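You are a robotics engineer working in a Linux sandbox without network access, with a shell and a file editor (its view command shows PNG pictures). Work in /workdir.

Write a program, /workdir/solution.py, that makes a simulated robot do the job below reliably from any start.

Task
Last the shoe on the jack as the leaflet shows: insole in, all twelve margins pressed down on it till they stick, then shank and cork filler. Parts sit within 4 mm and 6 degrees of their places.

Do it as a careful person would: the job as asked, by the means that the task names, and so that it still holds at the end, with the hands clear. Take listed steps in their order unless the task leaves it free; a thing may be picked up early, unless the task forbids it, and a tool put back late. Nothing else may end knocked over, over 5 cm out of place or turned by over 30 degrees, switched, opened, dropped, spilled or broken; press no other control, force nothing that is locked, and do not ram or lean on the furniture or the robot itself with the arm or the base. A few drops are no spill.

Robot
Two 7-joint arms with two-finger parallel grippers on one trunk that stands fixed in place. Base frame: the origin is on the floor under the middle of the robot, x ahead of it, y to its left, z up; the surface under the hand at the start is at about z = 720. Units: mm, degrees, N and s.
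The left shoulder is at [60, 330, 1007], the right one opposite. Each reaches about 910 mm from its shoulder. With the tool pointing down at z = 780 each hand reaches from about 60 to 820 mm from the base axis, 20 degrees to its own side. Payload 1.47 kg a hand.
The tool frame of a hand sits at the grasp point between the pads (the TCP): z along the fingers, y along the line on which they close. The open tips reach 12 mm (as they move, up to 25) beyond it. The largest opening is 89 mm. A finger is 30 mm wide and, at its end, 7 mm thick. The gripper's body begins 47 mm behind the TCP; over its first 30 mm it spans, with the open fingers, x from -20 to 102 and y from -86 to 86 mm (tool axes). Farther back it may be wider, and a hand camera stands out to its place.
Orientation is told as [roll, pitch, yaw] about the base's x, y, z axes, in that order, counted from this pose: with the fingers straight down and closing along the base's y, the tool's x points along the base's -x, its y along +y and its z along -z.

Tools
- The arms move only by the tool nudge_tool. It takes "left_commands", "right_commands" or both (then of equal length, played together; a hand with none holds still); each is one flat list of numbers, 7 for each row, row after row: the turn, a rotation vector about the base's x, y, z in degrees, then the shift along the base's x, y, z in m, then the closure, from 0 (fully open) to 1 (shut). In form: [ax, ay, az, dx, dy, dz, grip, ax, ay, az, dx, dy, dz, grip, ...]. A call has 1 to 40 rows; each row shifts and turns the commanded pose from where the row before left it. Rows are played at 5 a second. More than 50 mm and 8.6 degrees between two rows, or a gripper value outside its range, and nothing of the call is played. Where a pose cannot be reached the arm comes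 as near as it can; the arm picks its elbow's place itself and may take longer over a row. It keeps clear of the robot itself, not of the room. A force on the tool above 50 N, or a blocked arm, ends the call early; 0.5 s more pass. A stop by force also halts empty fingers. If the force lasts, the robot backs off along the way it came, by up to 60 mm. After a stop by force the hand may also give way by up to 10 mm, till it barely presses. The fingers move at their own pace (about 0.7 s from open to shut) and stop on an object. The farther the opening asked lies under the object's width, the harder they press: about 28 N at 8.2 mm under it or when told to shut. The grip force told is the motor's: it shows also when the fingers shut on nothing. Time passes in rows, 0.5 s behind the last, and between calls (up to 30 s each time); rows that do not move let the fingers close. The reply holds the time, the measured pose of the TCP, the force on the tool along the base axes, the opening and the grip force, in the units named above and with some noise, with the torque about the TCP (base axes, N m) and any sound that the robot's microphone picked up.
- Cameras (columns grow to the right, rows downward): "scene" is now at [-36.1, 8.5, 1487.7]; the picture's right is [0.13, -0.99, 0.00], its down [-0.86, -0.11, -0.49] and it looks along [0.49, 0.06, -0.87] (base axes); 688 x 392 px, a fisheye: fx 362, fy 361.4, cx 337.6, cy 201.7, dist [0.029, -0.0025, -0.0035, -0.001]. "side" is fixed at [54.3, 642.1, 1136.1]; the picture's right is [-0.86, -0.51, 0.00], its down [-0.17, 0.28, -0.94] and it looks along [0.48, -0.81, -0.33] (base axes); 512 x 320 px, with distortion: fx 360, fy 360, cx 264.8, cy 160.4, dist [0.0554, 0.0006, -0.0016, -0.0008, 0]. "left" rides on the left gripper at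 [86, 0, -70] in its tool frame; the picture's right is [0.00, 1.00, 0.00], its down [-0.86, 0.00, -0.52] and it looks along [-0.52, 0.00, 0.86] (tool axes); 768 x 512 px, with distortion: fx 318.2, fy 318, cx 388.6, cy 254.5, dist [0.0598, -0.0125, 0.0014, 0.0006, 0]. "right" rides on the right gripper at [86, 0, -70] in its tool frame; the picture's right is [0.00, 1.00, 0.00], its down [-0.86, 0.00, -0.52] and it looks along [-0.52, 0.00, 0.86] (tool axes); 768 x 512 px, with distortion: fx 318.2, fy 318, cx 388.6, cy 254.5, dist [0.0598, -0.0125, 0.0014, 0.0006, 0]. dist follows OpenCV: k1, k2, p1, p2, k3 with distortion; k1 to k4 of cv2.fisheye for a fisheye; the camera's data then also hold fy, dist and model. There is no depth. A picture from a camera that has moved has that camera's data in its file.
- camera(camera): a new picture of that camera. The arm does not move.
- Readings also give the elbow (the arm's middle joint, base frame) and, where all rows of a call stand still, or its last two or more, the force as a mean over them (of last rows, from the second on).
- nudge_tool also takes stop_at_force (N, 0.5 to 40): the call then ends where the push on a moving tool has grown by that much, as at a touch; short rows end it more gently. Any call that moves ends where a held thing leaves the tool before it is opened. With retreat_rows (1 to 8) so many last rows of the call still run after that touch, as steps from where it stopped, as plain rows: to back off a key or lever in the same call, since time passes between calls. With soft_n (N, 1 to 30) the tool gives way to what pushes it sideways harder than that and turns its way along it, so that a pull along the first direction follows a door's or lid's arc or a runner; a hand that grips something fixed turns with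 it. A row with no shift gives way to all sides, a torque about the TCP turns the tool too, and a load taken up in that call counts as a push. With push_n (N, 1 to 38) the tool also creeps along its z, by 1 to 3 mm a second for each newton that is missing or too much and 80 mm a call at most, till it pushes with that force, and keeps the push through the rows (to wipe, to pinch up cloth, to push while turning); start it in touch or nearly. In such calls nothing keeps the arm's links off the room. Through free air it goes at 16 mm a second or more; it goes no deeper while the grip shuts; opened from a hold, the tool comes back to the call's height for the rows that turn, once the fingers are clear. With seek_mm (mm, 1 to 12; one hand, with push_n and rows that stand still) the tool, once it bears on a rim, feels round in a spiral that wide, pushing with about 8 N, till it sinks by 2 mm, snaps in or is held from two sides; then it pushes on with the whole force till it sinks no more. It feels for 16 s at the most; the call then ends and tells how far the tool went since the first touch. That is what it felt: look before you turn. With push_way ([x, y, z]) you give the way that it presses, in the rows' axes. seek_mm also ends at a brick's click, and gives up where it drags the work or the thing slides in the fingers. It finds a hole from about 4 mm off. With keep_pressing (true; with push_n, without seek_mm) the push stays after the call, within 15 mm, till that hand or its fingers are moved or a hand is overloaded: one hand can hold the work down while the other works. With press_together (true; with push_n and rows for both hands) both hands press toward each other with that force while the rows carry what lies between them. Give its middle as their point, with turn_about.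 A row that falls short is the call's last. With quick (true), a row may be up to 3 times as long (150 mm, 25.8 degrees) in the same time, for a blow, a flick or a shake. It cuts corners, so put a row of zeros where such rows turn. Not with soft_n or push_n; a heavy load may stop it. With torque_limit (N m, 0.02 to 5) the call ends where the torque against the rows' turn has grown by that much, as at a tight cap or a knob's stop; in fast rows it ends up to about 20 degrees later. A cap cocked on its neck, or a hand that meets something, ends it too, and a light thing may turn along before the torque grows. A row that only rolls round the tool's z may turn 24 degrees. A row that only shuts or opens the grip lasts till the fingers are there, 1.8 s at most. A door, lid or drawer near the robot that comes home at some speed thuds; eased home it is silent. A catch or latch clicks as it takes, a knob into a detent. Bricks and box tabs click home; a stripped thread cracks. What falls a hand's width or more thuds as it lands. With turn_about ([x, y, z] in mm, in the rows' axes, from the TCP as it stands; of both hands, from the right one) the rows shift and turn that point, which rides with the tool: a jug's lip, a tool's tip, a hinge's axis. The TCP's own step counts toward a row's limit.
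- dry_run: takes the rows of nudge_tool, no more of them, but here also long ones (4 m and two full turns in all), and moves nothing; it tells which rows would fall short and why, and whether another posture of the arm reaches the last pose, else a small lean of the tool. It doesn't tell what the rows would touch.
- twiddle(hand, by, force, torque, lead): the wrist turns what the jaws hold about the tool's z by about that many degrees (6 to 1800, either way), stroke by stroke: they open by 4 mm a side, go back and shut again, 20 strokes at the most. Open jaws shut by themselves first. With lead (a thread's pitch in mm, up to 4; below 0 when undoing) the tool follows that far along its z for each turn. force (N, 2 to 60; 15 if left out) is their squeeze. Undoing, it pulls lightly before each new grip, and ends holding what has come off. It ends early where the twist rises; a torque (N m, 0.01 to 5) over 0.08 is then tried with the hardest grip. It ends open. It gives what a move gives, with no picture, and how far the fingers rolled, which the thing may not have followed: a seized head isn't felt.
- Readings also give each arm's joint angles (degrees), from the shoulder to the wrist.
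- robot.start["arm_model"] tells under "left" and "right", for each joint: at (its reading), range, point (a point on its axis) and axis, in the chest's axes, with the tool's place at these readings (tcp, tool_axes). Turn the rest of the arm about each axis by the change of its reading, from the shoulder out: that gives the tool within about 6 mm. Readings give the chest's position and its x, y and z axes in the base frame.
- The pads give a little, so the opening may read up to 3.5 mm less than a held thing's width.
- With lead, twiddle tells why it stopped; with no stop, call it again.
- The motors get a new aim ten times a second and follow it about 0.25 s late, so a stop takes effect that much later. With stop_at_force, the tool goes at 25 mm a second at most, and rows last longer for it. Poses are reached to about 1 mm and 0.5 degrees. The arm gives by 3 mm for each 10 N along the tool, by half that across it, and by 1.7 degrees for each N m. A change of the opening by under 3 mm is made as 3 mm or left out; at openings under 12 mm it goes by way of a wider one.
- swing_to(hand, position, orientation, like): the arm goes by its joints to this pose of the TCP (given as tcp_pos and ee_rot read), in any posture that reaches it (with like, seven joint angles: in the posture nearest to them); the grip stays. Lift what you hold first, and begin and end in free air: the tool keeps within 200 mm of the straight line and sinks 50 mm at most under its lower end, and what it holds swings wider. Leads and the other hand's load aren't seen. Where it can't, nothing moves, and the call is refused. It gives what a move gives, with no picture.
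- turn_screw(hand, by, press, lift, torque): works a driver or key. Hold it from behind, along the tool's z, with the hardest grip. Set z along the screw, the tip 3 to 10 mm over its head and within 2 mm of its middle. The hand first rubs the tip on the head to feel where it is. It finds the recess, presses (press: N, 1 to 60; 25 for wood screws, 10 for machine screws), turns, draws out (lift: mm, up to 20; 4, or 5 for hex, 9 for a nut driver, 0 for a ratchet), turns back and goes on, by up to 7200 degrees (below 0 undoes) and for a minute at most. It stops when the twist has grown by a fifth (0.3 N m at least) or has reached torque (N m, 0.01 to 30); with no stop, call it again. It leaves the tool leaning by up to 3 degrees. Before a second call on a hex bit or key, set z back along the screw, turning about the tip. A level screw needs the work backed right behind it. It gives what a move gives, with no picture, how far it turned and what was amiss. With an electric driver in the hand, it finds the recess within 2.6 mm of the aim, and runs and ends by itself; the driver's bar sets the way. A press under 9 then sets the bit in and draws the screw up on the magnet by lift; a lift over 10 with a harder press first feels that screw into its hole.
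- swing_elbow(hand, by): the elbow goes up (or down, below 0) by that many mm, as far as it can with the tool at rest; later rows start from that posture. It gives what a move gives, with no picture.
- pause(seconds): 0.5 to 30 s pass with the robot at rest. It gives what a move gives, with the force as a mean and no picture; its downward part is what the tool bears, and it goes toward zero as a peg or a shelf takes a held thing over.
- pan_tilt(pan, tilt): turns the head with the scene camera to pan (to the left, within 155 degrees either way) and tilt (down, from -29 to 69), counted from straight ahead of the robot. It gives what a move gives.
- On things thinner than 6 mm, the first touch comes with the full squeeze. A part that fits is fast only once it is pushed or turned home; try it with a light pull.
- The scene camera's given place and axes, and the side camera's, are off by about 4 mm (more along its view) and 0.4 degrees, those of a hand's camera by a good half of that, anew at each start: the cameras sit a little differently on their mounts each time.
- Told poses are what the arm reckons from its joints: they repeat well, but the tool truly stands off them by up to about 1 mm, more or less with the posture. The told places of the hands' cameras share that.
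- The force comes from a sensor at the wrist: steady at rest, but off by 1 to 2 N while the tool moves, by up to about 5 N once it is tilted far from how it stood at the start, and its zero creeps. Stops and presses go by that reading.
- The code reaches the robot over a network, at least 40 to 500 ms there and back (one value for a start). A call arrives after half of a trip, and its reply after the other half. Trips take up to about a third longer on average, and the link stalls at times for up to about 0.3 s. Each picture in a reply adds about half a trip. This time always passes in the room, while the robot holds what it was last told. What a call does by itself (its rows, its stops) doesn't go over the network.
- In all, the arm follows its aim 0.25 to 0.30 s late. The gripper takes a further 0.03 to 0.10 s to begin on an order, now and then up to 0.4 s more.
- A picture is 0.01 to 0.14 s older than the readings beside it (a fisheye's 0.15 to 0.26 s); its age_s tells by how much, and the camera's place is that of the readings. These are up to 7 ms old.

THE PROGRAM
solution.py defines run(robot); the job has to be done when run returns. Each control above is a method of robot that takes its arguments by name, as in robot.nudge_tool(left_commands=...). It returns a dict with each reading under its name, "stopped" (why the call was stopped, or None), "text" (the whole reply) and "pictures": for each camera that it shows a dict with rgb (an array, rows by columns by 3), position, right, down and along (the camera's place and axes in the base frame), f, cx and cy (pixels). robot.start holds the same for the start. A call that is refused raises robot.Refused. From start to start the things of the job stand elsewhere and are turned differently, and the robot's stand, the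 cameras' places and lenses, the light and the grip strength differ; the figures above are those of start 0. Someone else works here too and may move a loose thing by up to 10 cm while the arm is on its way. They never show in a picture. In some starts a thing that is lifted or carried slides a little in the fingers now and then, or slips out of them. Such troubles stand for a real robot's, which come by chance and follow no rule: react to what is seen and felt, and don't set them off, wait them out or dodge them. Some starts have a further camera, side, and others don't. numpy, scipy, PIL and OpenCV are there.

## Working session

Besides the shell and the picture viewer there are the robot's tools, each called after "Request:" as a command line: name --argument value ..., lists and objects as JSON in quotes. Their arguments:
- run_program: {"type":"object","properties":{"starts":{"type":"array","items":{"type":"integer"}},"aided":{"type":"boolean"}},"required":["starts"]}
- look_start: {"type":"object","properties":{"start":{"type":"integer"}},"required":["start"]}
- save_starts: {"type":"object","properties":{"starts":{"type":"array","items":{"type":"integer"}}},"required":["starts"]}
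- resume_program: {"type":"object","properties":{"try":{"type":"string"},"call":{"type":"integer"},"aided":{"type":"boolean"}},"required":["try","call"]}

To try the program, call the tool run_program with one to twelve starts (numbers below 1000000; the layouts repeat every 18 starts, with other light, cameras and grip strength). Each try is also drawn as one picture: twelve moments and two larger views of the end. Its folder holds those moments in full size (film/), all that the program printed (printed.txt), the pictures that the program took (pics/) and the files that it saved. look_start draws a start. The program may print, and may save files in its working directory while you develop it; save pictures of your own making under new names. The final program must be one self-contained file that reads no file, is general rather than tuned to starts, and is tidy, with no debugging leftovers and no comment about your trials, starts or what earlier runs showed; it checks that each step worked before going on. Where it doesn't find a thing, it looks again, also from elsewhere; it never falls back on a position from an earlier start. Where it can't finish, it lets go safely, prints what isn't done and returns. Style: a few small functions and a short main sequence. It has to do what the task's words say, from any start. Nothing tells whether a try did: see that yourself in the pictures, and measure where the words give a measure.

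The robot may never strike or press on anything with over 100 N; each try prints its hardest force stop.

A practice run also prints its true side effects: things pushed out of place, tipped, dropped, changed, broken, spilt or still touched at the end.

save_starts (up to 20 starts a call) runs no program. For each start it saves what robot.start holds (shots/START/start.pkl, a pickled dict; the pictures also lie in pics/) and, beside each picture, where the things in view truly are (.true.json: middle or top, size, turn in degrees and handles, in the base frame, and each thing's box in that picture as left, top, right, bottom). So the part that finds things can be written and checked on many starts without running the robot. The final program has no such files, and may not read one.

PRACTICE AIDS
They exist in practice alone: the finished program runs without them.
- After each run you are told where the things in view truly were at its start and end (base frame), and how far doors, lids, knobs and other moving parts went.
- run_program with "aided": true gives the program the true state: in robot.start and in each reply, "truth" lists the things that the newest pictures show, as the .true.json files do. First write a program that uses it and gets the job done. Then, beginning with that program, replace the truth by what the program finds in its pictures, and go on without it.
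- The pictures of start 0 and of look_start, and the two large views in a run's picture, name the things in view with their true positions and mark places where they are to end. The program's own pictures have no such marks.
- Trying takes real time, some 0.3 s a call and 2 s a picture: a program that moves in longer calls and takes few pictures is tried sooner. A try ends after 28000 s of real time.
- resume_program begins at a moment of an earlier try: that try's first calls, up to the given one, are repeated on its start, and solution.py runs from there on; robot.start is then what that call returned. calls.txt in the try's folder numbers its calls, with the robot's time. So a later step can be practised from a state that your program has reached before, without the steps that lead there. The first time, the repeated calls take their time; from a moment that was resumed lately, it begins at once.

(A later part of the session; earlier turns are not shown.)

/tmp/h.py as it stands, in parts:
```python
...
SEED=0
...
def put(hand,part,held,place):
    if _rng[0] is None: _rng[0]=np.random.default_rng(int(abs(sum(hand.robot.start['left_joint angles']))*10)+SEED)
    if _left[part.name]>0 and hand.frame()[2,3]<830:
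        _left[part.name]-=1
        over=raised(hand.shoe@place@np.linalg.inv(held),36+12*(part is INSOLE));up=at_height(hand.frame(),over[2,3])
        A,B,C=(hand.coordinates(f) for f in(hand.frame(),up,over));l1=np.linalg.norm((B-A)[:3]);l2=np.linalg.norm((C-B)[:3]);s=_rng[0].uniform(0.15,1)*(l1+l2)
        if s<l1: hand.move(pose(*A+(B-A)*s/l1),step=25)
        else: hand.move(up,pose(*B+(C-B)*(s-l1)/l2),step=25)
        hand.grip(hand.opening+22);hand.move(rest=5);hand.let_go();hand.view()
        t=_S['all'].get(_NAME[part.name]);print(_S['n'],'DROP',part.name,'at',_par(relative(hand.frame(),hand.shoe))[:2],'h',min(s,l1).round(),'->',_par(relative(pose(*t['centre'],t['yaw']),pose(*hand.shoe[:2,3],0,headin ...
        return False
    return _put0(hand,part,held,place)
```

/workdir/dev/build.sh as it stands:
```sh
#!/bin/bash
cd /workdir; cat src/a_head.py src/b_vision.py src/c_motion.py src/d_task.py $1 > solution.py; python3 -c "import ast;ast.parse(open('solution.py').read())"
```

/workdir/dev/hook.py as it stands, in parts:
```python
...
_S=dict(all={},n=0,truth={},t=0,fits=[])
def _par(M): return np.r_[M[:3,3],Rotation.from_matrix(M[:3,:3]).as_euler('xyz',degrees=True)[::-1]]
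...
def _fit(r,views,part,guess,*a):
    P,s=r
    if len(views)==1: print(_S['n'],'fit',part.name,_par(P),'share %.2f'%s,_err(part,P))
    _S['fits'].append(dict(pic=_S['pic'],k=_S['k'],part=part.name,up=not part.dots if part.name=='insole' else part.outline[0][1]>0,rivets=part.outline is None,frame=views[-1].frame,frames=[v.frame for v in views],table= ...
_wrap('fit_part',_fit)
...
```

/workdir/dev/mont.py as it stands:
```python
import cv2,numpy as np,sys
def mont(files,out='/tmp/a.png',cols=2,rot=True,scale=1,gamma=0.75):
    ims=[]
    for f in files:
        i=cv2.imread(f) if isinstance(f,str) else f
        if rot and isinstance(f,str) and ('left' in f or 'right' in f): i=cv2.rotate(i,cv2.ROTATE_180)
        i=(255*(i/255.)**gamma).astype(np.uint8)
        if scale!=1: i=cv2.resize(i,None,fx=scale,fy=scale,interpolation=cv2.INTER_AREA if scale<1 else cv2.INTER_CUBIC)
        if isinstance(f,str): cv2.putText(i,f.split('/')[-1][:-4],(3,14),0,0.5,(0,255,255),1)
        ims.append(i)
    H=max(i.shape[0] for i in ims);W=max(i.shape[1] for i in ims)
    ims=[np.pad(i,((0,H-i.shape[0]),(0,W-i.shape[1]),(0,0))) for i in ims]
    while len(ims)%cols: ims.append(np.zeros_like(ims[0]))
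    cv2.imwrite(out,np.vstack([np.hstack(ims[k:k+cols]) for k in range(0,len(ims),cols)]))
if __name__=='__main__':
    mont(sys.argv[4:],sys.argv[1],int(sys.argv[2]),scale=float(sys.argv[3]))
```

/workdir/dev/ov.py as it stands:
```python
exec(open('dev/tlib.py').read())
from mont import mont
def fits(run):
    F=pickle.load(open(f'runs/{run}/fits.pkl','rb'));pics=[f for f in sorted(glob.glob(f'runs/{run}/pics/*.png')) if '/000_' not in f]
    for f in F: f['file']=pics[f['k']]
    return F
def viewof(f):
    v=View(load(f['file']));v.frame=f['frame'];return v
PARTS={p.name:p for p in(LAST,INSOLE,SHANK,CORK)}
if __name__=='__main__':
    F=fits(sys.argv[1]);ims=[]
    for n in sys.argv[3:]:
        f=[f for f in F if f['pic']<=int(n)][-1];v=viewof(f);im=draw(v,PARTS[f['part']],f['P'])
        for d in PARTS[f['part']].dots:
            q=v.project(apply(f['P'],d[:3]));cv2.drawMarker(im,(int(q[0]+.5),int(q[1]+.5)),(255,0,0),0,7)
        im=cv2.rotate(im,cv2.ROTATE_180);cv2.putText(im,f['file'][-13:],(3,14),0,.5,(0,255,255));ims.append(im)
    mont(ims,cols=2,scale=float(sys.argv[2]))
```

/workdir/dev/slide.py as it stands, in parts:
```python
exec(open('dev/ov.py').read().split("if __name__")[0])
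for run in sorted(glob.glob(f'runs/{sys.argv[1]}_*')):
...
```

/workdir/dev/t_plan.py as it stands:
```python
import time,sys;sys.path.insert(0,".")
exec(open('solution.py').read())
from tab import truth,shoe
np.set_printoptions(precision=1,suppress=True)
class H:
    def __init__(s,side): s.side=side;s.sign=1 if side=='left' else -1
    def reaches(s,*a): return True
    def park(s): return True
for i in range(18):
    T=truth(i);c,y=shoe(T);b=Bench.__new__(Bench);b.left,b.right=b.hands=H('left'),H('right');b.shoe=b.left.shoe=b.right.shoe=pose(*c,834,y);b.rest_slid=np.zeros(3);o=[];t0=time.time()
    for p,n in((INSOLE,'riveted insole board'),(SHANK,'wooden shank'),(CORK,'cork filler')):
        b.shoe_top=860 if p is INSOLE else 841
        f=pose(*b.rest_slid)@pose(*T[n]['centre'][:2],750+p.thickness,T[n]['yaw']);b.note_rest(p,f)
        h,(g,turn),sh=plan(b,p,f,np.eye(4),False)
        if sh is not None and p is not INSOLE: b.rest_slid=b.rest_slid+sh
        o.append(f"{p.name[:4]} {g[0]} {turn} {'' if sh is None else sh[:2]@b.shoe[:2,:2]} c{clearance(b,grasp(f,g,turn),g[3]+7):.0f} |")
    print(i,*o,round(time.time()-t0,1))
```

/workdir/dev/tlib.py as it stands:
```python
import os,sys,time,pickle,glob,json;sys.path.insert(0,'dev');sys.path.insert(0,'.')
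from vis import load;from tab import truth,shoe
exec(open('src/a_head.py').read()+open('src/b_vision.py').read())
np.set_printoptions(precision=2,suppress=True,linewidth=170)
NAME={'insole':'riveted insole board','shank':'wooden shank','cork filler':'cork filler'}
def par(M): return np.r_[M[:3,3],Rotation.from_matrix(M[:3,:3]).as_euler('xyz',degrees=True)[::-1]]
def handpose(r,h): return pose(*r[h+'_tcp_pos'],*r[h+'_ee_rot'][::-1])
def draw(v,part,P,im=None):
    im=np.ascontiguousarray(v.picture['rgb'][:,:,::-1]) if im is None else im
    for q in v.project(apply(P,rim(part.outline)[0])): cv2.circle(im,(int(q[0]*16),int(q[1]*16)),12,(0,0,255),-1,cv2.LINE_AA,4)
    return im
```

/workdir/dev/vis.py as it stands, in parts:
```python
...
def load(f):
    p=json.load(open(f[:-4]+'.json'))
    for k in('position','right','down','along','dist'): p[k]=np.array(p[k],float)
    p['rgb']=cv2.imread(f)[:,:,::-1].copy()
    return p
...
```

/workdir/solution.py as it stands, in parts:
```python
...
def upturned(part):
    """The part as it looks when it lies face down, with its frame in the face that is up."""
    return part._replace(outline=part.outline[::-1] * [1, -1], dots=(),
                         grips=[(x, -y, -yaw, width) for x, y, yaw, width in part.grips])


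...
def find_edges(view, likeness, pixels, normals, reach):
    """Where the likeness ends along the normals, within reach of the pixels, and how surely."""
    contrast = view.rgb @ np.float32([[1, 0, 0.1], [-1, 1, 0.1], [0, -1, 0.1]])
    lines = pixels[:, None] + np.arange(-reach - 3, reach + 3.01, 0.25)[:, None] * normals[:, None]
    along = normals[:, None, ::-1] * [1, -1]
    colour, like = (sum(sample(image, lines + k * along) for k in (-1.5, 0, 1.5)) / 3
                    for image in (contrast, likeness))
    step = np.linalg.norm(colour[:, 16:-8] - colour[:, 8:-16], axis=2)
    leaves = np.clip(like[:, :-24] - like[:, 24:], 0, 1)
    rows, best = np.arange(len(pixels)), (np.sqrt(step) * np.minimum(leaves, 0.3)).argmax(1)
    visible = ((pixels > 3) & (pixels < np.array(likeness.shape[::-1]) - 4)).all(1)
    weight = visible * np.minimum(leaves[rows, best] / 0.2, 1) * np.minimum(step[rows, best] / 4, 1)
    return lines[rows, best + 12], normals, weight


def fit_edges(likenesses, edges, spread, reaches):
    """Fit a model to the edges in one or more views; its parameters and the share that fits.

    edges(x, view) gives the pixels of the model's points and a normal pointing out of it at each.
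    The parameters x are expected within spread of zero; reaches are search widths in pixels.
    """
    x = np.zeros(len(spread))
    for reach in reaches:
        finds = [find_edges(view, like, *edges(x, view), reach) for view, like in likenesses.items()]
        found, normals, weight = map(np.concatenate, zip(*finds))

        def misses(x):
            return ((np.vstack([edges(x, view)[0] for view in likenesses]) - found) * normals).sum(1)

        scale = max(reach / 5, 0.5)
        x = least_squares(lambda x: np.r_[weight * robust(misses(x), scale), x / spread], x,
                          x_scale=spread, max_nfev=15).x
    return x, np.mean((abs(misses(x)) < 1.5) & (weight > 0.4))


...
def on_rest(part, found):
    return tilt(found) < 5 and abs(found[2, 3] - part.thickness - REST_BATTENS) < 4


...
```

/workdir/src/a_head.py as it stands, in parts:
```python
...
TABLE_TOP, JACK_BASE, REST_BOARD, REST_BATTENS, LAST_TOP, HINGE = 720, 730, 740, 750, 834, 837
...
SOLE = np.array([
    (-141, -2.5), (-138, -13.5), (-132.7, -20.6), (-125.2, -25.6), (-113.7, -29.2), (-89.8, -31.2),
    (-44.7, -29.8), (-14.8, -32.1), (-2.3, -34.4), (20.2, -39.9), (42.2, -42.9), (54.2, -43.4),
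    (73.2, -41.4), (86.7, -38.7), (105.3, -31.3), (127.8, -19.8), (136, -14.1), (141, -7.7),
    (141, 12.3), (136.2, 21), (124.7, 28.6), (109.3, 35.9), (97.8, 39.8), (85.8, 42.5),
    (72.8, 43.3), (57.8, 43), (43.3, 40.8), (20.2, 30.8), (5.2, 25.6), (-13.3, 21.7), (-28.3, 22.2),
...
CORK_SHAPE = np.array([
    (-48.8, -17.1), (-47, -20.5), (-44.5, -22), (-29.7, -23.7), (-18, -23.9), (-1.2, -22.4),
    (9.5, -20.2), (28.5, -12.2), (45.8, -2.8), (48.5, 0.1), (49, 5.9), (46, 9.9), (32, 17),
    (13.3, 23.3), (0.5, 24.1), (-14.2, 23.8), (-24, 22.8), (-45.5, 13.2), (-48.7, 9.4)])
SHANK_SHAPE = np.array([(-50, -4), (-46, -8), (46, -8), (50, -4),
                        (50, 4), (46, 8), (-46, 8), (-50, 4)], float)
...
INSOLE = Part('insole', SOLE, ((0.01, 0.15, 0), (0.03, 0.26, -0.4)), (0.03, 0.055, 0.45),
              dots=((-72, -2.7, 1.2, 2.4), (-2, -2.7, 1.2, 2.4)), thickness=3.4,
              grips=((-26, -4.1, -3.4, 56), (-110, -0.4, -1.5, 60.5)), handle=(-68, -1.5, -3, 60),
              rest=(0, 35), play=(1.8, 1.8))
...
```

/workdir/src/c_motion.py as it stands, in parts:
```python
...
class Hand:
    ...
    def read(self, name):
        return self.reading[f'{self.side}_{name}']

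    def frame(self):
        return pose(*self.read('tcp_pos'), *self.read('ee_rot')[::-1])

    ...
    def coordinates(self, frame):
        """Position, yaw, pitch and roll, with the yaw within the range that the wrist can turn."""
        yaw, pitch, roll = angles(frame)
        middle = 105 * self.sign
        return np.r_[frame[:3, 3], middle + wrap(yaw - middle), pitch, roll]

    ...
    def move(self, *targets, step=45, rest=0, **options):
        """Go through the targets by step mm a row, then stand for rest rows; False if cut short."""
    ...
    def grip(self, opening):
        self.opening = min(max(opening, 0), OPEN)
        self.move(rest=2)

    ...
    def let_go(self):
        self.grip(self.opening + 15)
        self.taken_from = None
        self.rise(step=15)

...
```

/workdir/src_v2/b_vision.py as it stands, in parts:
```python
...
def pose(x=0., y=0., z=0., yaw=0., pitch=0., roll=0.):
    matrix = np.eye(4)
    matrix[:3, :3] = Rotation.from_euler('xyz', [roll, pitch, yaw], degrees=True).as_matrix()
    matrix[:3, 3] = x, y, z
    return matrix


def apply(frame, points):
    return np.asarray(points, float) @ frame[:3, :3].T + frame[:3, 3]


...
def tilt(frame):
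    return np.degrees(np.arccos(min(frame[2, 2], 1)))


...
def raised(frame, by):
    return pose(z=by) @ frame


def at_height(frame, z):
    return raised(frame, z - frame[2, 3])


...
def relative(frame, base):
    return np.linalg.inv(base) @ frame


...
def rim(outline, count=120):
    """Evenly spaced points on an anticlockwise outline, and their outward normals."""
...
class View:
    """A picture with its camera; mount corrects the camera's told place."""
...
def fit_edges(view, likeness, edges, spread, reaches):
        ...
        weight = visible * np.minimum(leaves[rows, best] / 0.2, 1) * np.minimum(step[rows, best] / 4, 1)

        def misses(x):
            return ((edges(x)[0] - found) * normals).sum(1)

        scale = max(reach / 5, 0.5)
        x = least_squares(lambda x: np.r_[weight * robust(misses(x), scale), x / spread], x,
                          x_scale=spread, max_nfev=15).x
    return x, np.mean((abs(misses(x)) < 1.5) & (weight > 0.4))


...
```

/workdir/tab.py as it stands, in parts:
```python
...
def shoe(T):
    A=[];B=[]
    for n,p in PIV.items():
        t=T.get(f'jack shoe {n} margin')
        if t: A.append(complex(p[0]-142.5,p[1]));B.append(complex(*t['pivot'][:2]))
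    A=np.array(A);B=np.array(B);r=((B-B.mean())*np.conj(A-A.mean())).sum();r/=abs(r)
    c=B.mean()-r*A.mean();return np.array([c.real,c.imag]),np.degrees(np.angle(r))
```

```bash
cd /workdir && bash dev/build.sh dev/hook.py && cat > dev/log.sh <<'E'
#!/bin/bash
# condensed log of a run: dev/log.sh RUN [pattern to drop]
grep -v "standing \[\]\|STATE\|mount\|fit last\|rivets\|${2:-zzzz}" /workdir/runs/$1/log.txt | sed -e 's/  */ /g;s/\[ /[/g;s/ \]/]/g;s/row [0-9]* ([a-z]* hand)://;s/; the commanded.*//;s/, /,/g' | cut -c1-150
E
cat > dev/sum.sh <<'E'
#!/bin/bash
cd /workdir; p=${1:-$(ls runs | tail -1 | cut -c1-3)}
for d in $(ls -d runs/${p}_* | sort -t't' -k3 -n); do echo "$(basename $d) plans $(grep -c ' plan ' $d/log.txt) took $(grep -c ' took ' $d/log.txt) slides $(grep -c 'shift \[' $d/log.txt) handed $(grep -c ' handed ' $d/log.txt) fix $(grep -c ' rub .* 2.5 ' $d/log.txt) short $(grep -c SHORT $d/log.txt) lost $(grep -c 'left the tool' $d/log.txt) $(grep -h 'END\|Not done' $d/log.txt | tr '\n' ' ') $(grep -h Error $d/printed.txt)"; done
E
```

```text
(no output)
```

Request:
run_program --starts '[553,408]'

```text
start 553: the program ran to its end; ended at 363 s after 223 calls; force stops 0; side effects: none; picture: runs/027_start553/film.png
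truly, at the start (base frame, mm): riveted insole board middle [372.0, 64.0, 754.0], turned -3.0 degrees; wooden shank middle [262.0, -201.0, 752.0], turned -6.0 degrees; cork filler middle [408.0, -217.0, 752.0], turned -6.0 degrees; jack shoe inner ball margin middle [462.0, 22.0, 849.0], turned to 102.0 degrees (shut 0.0, open 102.0); jack shoe inner toe margin middle [525.0, 14.0, 847.0], turned to 102.0 degrees (shut 0.0, open 102.0); jack shoe inner waist margin middle [393.0, 7.0, 848.0], turned to 102.0 degrees (shut 0.0, open 102.0); jack shoe outer ball margin middle [464.0, -74.0, 848.0], turned to 102.0 degrees (shut 0.0, open 102.0); jack shoe outer toe margin middle [525.0, -59.0, 847.0], turned to 102.0 degrees (shut 0.0, open 102.0); jack shoe toe tip margin middle [558.0, -22.0, 846.0], turned to 102.0 degrees (shut 0.0, open 102.0); jack shoe outer waist margin middle [393.0, -65.0, 847.0], turned to 102.0 degrees (shut 0.0, open 102.0); jack shoe inner quarter margin middle [329.0, 9.0, 847.0], turned to 102.0 degrees (shut 0.0, open 102.0); jack shoe outer quarter margin middle [328.0, -61.0, 846.0], turned to 102.0 degrees (shut 0.0, open 102.0); jack shoe inner heel corner margin middle [284.0, 6.0, 847.0], turned to 102.0 degrees (shut 0.0, open 102.0); jack shoe outer heel corner margin middle [284.0, -55.0, 847.0], turned to 102.0 degrees (shut 0.0, open 102.0); jack shoe heel back margin middle [266.0, -25.0, 847.0], turned to 102.0 degrees (shut 0.0, open 102.0); insole rest middle [372.0, 64.0, 735.0], turned -3.0 degrees
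truly, at the end (base frame, mm): riveted insole board middle [412.0, -26.0, 838.0], turned 0.0 degrees; wooden shank middle [376.0, -28.0, 839.0], turned 0.0 degrees; cork filler middle [485.0, -28.0, 839.0], turned -1.0 degrees; filler rest middle [342.0, -210.0, 735.0], turned -6.0 degrees; jack shoe outer quarter margin middle [329.0, -49.0, 839.0], turned to 0.5 degrees (shut 0.0, open 102.0); jack shoe outer waist margin middle [394.0, -52.0, 839.0], turned to 0.5 degrees (shut 0.0, open 102.0); jack shoe outer heel corner margin middle [291.0, -43.0, 839.0], turned to 0.5 degrees (shut 0.0, open 102.0); jack shoe outer ball margin middle [464.0, -60.0, 839.0], turned to 0.5 degrees (shut 0.0, open 102.0); jack shoe heel back margin middle [280.0, -25.0, 839.0], turned to 0.5 degrees (shut 0.0, open 102.0); lasted black shoe middle [515.0, 590.0, 786.0], turned -90.0 degrees; jack shoe inner heel corner margin middle [291.0, -7.0, 839.0], turned to 0.5 degrees (shut 0.0, open 102.0); jack shoe inner quarter margin middle [328.0, -4.0, 839.0], turned to 0.5 degrees (shut 0.0, open 102.0); jack shoe inner waist margin middle [394.0, -7.0, 839.0], turned to 0.5 degrees (shut 0.0, open 102.0); jack shoe outer toe margin middle [520.0, -47.0, 839.0], turned to 0.5 degrees (shut 0.0, open 102.0); jack shoe inner ball margin middle [465.0, 7.0, 839.0], turned to 0.5 degrees (shut 0.0, open 102.0); soling cradle middle [515.0, 590.0, 754.0], turned -90.0 degrees
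truly, parts that move: jack shoe inner ball margin turns from 0 (shut) to 102 (open) degrees: 102 at the start, -0 to 102 on the way, 0.5 at the end; jack shoe inner toe margin turns from 0 (shut) to 102 (open) degrees: 102 at the start, -0 to 102 on the way, 0.5 at the end; jack shoe inner waist margin turns from 0 (shut) to 102 (open) degrees: 102 at the start, -0 to 102 on the way, 0.5 at the end; jack shoe outer ball margin turns from 0 (shut) to 102 (open) degrees: 102 at the start, -0 to 102 on the way, 0.5 at the end; jack shoe outer toe margin turns from 0 (shut) to 102 (open) degrees: 102 at the start, -0 to 102 on the way, 0.5 at the end; jack shoe toe tip margin turns from 0 (shut) to 102 (open) degrees: 102 at the start, -0 to 102 on the way, 0.5 at the end; jack shoe outer waist margin turns from 0 (shut) to 102 (open) degrees: 102 at the start, -0 to 102 on the way, 0.5 at the end; jack shoe inner quarter margin turns from 0 (shut) to 102 (open) degrees: 102 at the start, -0 to 102 on the way, 0.5 at the end
[]

start 408: the program ran to its end; ended at 313 s after 203 calls; force stops 0; side effects: none; picture: runs/027_start408/film.png
truly, at the start (base frame, mm): riveted insole board middle [586.0, 17.0, 754.0], turned -38.0 degrees; wooden shank middle [361.0, -118.0, 752.0], turned -22.0 degrees; cork filler middle [497.0, -174.0, 752.0], turned -22.0 degrees; jack shoe heel back margin middle [453.0, 6.0, 847.0], turned to 102.0 degrees (shut 0.0, open 102.0); jack shoe outer waist margin middle [515.0, -111.0, 847.0], turned to 102.0 degrees (shut 0.0, open 102.0); jack shoe outer ball margin middle [559.0, -168.0, 848.0], turned to 102.0 degrees (shut 0.0, open 102.0); jack shoe inner heel corner margin middle [488.0, 15.0, 847.0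], turned to 102.0 degrees (shut 0.0, open 102.0); jack shoe outer heel corner margin middle [445.0, -28.0, 847.0], turned to 102.0 degrees (shut 0.0, open 102.0); jack shoe outer quarter margin middle [472.0, -63.0, 846.0], turned to 102.0 degrees (shut 0.0, open 102.0); jack shoe inner quarter margin middle [522.0, -14.0, 847.0], turned to 102.0 degrees (shut 0.0, open 102.0); jack shoe outer toe margin middle [613.0, -201.0, 847.0], turned to 102.0 degrees (shut 0.0, open 102.0); jack shoe inner waist margin middle [566.0, -61.0, 848.0], turned to 102.0 degrees (shut 0.0, open 102.0); jack shoe inner ball margin middle [625.0, -99.0, 849.0], turned to 102.0 degrees (shut 0.0, open 102.0); jack shoe toe tip margin middle [662.0, -198.0, 846.0], turned to 102.0 degrees (shut 0.0, open 102.0); jack shoe inner toe margin middle [664.0, -149.0, 847.0], turned to 102.0 degrees (shut 0.0, open 102.0); filler rest middle [435.0, -149.0, 735.0], turned -22.0 degrees
truly, at the end (base frame, mm): riveted insole board middle [555.0, -96.0, 838.0], turned -45.0 degrees; wooden shank middle [527.0, -71.0, 839.0], turned -45.0 degrees; cork filler middle [607.0, -151.0, 839.0], turned -46.0 degrees; jack shoe outer ball margin middle [569.0, -158.0, 839.0], turned to 0.5 degrees (shut 0.0, open 102.0); jack shoe outer waist margin middle [525.0, -103.0, 839.0], turned to 0.5 degrees (shut 0.0, open 102.0); filler rest middle [427.0, -156.0, 735.0], turned -22.0 degrees; jack shoe outer toe margin middle [617.0, -189.0, 839.0], turned to 0.5 degrees (shut 0.0, open 102.0); jack shoe outer quarter margin middle [481.0, -55.0, 839.0], turned to 0.5 degrees (shut 0.0, open 102.0); jack shoe outer heel corner margin middle [458.0, -24.0, 839.0], turned to 0.5 degrees (shut 0.0, open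 102.0); jack shoe inner waist margin middle [557.0, -72.0, 839.0], turned to 0.5 degrees (shut 0.0, open 102.0); jack shoe toe tip margin middle [653.0, -189.0, 839.0], turned to 0.5 degrees (shut 0.0, open 102.0); jack shoe heel back margin middle [463.0, -4.0, 839.0], turned to 0.5 degrees (shut 0.0, open 102.0); jack shoe inner ball margin middle [617.0, -112.0, 839.0], turned to 0.5 degrees (shut 0.0, open 102.0); jack shoe inner quarter margin middle [512.0, -22.0, 839.0], turned to 0.5 degrees (shut 0.0, open 102.0); jack shoe inner toe margin middle [652.0, -155.0, 839.0], turned to 0.5 degrees (shut 0.0, open 102.0); jack shoe inner heel corner margin middle [483.0, 2.0, 839.0], turned to 0.5 degrees (shut 0.0, open 102.0)
truly, parts that move: jack shoe heel back margin turns from 0 (shut) to 102 (open) degrees: 102 at the start, -0 to 102 on the way, 0.5 at the end; jack shoe outer waist margin turns from 0 (shut) to 102 (open) degrees: 102 at the start, -0 to 102 on the way, 0.5 at the end; jack shoe outer ball margin turns from 0 (shut) to 102 (open) degrees: 102 at the start, -0 to 102 on the way, 0.5 at the end; jack shoe inner heel corner margin turns from 0 (shut) to 102 (open) degrees: 102 at the start, -0 to 102 on the way, 0.5 at the end; jack shoe outer heel corner margin turns from 0 (shut) to 102 (open) degrees: 102 at the start, -0 to 105.5 on the way, 0.5 at the end; jack shoe outer quarter margin turns from 0 (shut) to 102 (open) degrees: 102 at the start, -0 to 102 on the way, 0.5 at the end; jack shoe inner quarter margin turns from 0 (shut) to 102 (open) degrees: 102 at the start, -0 to 102 on the way, 0.5 at the end; jack shoe outer toe margin turns from 0 (shut) to 102 (open) degrees: 102 at the start, -0 to 102 on the way, 0.5 at the end
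[]
```

```bash
cd /workdir && chmod +x dev/*.sh; dev/log.sh 027_start553; echo; dev/log.sh 027_start408 | head -12; dev/log.sh 027_start408 | grep recog
```

```text
30 recognise insole up [372.9 63.2 752.2 -2.9 -0.3 0.2] shares 0.97 0.46 2 
31 plan left -110 0 shift None at [-40.3 89. -2.8] clear 8.6 
34 fit insole [372.6 63. 752.5 -2.9 0.2 -0.1] share 0.67 
39 fit insole [372.9 61.9 769.9 -2.9 0.4 0.2] share 0.44 
39 took insole w 60.5 [109.5 2.2 -11.6 1.5 0.2 0.3]
41 fit insole [413.2 -24.3 886.6 0.2 -0.2 -0.4] share 0.43 
 42 t 62.6 left [304.6,-26.0,876.0] [0.0,-0.2,-1.7] F [-0.1,-0.4,0.8] w 60.5  touch 
44 put insole True place [413.1 -25.9 837.4 -0.1 -0. 0.]
47 fit insole [413.3 -26.2 834.3 -0.4 -0.7 2.4] share 0.85 
47 settle insole True
 53 t 82.2 right [556.7,-21.3,865.3] [4.7,-6.8,-0.5] F [-3.2,-0.7,10.6] w 0.0 
154 fit insole [412. -26.4 837.4 -0.3 0. 0.] share 0.71 
162 recognise shank up [261.4 -202.3 755. -6.2 0.4 -6.5] shares 0.96 0.00 1 
166 plan left 0 0 shift None at [-151.4 -176.7 -6.1] clear 89.4 
169 fit shank [261.7 -201.2 753.5 -6.1 -0.2 -3.9] share 0.98 
174 fit shank [261.4 -200.9 772.3 -6.1 -0.3 -3.3] share 0.64 
174 took shank w 15.8 [0.5 0.2 -14.5 -0.2 -0.3 -2.9]
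176 fit shank [374.6 -28.7 879. -0.4 0.9 1.8] share 0.66 
178 fit shank [377. -28.7 857.5 -0.3 -0.2 0.8] share 0.74 
 179 t 288.0 left [377.5,-28.9,864.8] [1.0,-0.8,-0.2] F [0.5,0.3,0.4] w 15.8  touch 
181 put shank True place [376.1 -28.8 841.4 -0.2 0. 0.]
 184 t 299.0 left [376.3,-28.0,865.2] [0.1,-0.1,0.3] F [0.0,0.0,0.6] w 0.0  touch 
 185 t 301.8 left [376.6,-28.4,865.1] [0.0,-0.2,0.3] F [0.6,1.0,3.8] w 0.0 
186 rub [376.1 -28.8 866.4 0.3 0. 0.] 4 None
189 fit shank [375.9 -28.2 840. -0.2 -0.1 -0.7] share 0.92 
189 settle shank True
197 recognise cork filler up [408. -217.9 754.3 -5.5 0.7 -2.2] shares 1.00 0.00 2 
198 plan right -7 0 shift None at [-4.8 -192. -5.5] clear 79.8 
201 fit cork filler [408.6 -217.6 753. -6. 0.4 0.2] share 0.98 
206 fit cork filler [408.8 -218.1 771.8 -6.1 0.4 -0.5] share 0.80 
206 took cork filler w 47.2 [7.2 -0.6 -12.5 -2.4 0.5 -0.6]
208 fit cork filler [483.5 -26.7 876.7 0.4 -2.3 0.7] share 0.89 
210 fit cork filler [484.9 -28.4 857.5 -0.5 0.5 1.4] share 0.91 
 211 t 341.8 right [479.2,-27.1,863.2] [-0.4,1.6,1.8] F [0.4,0.5,0.9] w 47.2  touch 
213 put cork filler True place [484.8 -27.3 841.4 -0.2 0. 0.]
 216 t 353.0 right [484.8,-27.0,864.9] [-0.3,0.0,1.8] F [0.5,0.2,0.3] w 0.0  touch 
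 217 t 355.8 right [484.8,-26.9,864.9] [-0.2,0.0,1.8] F [-0.9,0.0,4.1] w 0.0 
218 rub [484.8 -27.3 866.4 1.7 0. 0.] 4 None
221 fit cork filler [484.4 -28.2 839.9 -1.3 -0.5 1.8] share 0.99 
221 settle cork filler True

31 recognise insole up [584.9 18.3 753.5 -38.1 -0.1 -2.2] shares 0.78 0.39 18 
32 plan left -110 0 shift None at [-61.8 101.3 7.1] clear 13.3 
35 fit insole [585.8 18.3 752.5 -38.1 0.2 -0.5] share 0.76 
40 fit insole [586. 18. 769.1 -38.2 -0. 0.2] share 0.50 
40 took insole w 60.5 [111.4 2.3 -10.9 1.3 -0.4 0.2]
42 fit insole [555.8 -96. 880.9 -45.5 3.2 -1.3] share 0.60 
44 fit insole [556.8 -97.2 862.3 -44.9 2.3 0.8] share 0.62 
 45 t 63.5 left [477.3,-19.3,876.8] [1.1,-3.0,-46.3] F [-0.1,-0.2,0.5] w 60.5  touch 
47 put insole True place [556.4 -96.9 837.4 -45.3 0. -0.]
50 fit insole [556.3 -96.8 832.9 -45.4 -1. 1.6] share 0.72 
50 settle insole True
123 fit insole [555.2 -96.8 837.4 -45.4 0. 0.] share 0.71 
31 recognise insole up [584.9 18.3 753.5 -38.1 -0.1 -2.2] shares 0.78 0.39 18 
131 recognise shank up [362.3 -119.7 750.8 -22.9 -0.7 -7.1] shares 0.97 0.00 1 
163 recognise cork filler up [497.4 -176.2 752. -22.1 0.1 -0.2] shares 0.97 0.00 2 
177 recognise cork filler up [487.9 -184.4 753.6 -21.9 0.9 -1.3] shares 0.99 0.00 2 
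```

```bash
cd /workdir && python3 - <<'E'
s=open('dev/hook.py').read()
s=s.replace("up=not part.dots if part.name=='insole' else part.outline[0][1]>0","up=not any(part.outline is o for o in(SOLE,CORK_SHAPE,SHANK_SHAPE,None))")
open('dev/hook.py','w').write(s)
s=open('dev/ov.py').read()
s=s.replace("v=View(load(f['file']));v.frame=f['frame'];return v","v=View(load(f['file']),table_colour=f['table']);v.frame=f['frame'];return v")
s=s.replace("im=draw(v,PARTS[f['part']],f['P'])","im=draw(v,upturned(PARTS[f['part']]) if f['up'] and f['part']=='insole' else PARTS[f['part']],f['P'])")
open('dev/ov.py','w').write(s)
E
python3 dev/ov.py 027_start553 0.8 34 39 41 47
```

```text
(no output)
```

View /tmp/a.png

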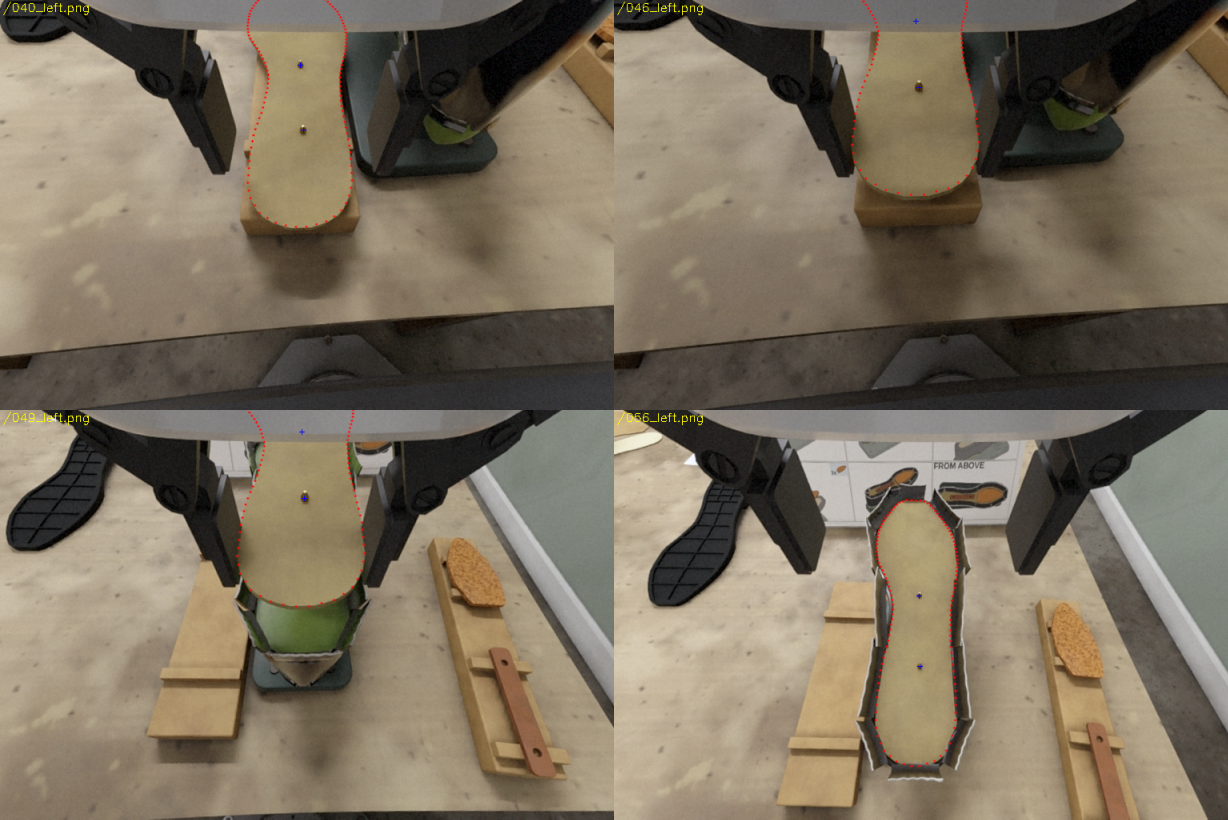

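```bash
cd /workdir && python3 - <<'E'
def sub(s,a,b,n=1):
    assert s.count(a)>=1,a
    return s.replace(a,b)
s=open('src/b_vision.py').read()
s=sub(s,"return lines[rows, best + 12], normals, weight","return lines[rows, best + 12], normals, weight, visible")
s=sub(s,"found, normals, weight = map(","found, normals, weight, visible = map(")
s=sub(s,"return x, np.mean((abs(misses(x)) < 1.5) & (weight > 0.4))","return x, np.mean((abs(misses(x)) < 1.5) & (weight > 0.4)) / max(visible.mean(), 0.7)")
open('src/b_vision.py','w').write(s)
s=open('src/d_task.py').read()
s=sub(s,"    return tilt(found) < 5 and abs(found[2, 3] - part.thickness - REST_BATTENS) < 4","""    heights = apply(found, rim(part.outline)[0])[:, 2] - part.thickness
    return np.ptp(heights) < 9 and abs(heights.mean() - REST_BATTENS) < 5""")
open('src/d_task.py','w').write(s)
E
cat > dev/drop.py <<'E'

# ---- simulated drops
_put0=put;_rng=[None];_left={'insole':1,'shank':1,'cork filler':2}
def put(hand,part,held,place):
    if _rng[0] is None: _rng[0]=np.random.default_rng(int(abs(sum(hand.robot.start['left_joint angles']))*10)+SEED)
    if _left[part.name]>0 and hand.frame()[2,3]<830:
        _left[part.name]-=1
        over=raised(hand.shoe@place@np.linalg.inv(held),36+12*(part is INSOLE));up=at_height(hand.frame(),over[2,3])
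        A,B,C=(hand.coordinates(f) for f in(hand.frame(),up,over));l1=np.linalg.norm((B-A)[:3]);l2=np.linalg.norm((C-B)[:3]);s=_rng[0].uniform(0.6*l1,l1+0.85*l2)
        if s<l1: hand.move(pose(*A+(B-A)*s/l1),step=25)
        else: hand.move(up,pose(*B+(C-B)*(s-l1)/l2),step=25)
        at=_par(relative(hand.frame()@held,hand.shoe))[:3]
        hand.grip(hand.opening+22);hand.move(rest=5);hand.let_go()
        print(_S['n'],'DROP',part.name,'at',at)
        return False
    return _put0(hand,part,held,place)
E
cat > dev/bdrop.sh <<'E'
#!/bin/bash
cd /workdir; (cat dev/hook.py; echo SEED=${1:-0}; cat dev/drop.py) > /tmp/h.py; bash dev/build.sh /tmp/h.py
E
chmod +x dev/bdrop.sh; dev/bdrop.sh 0
```

```text
(no output)
```

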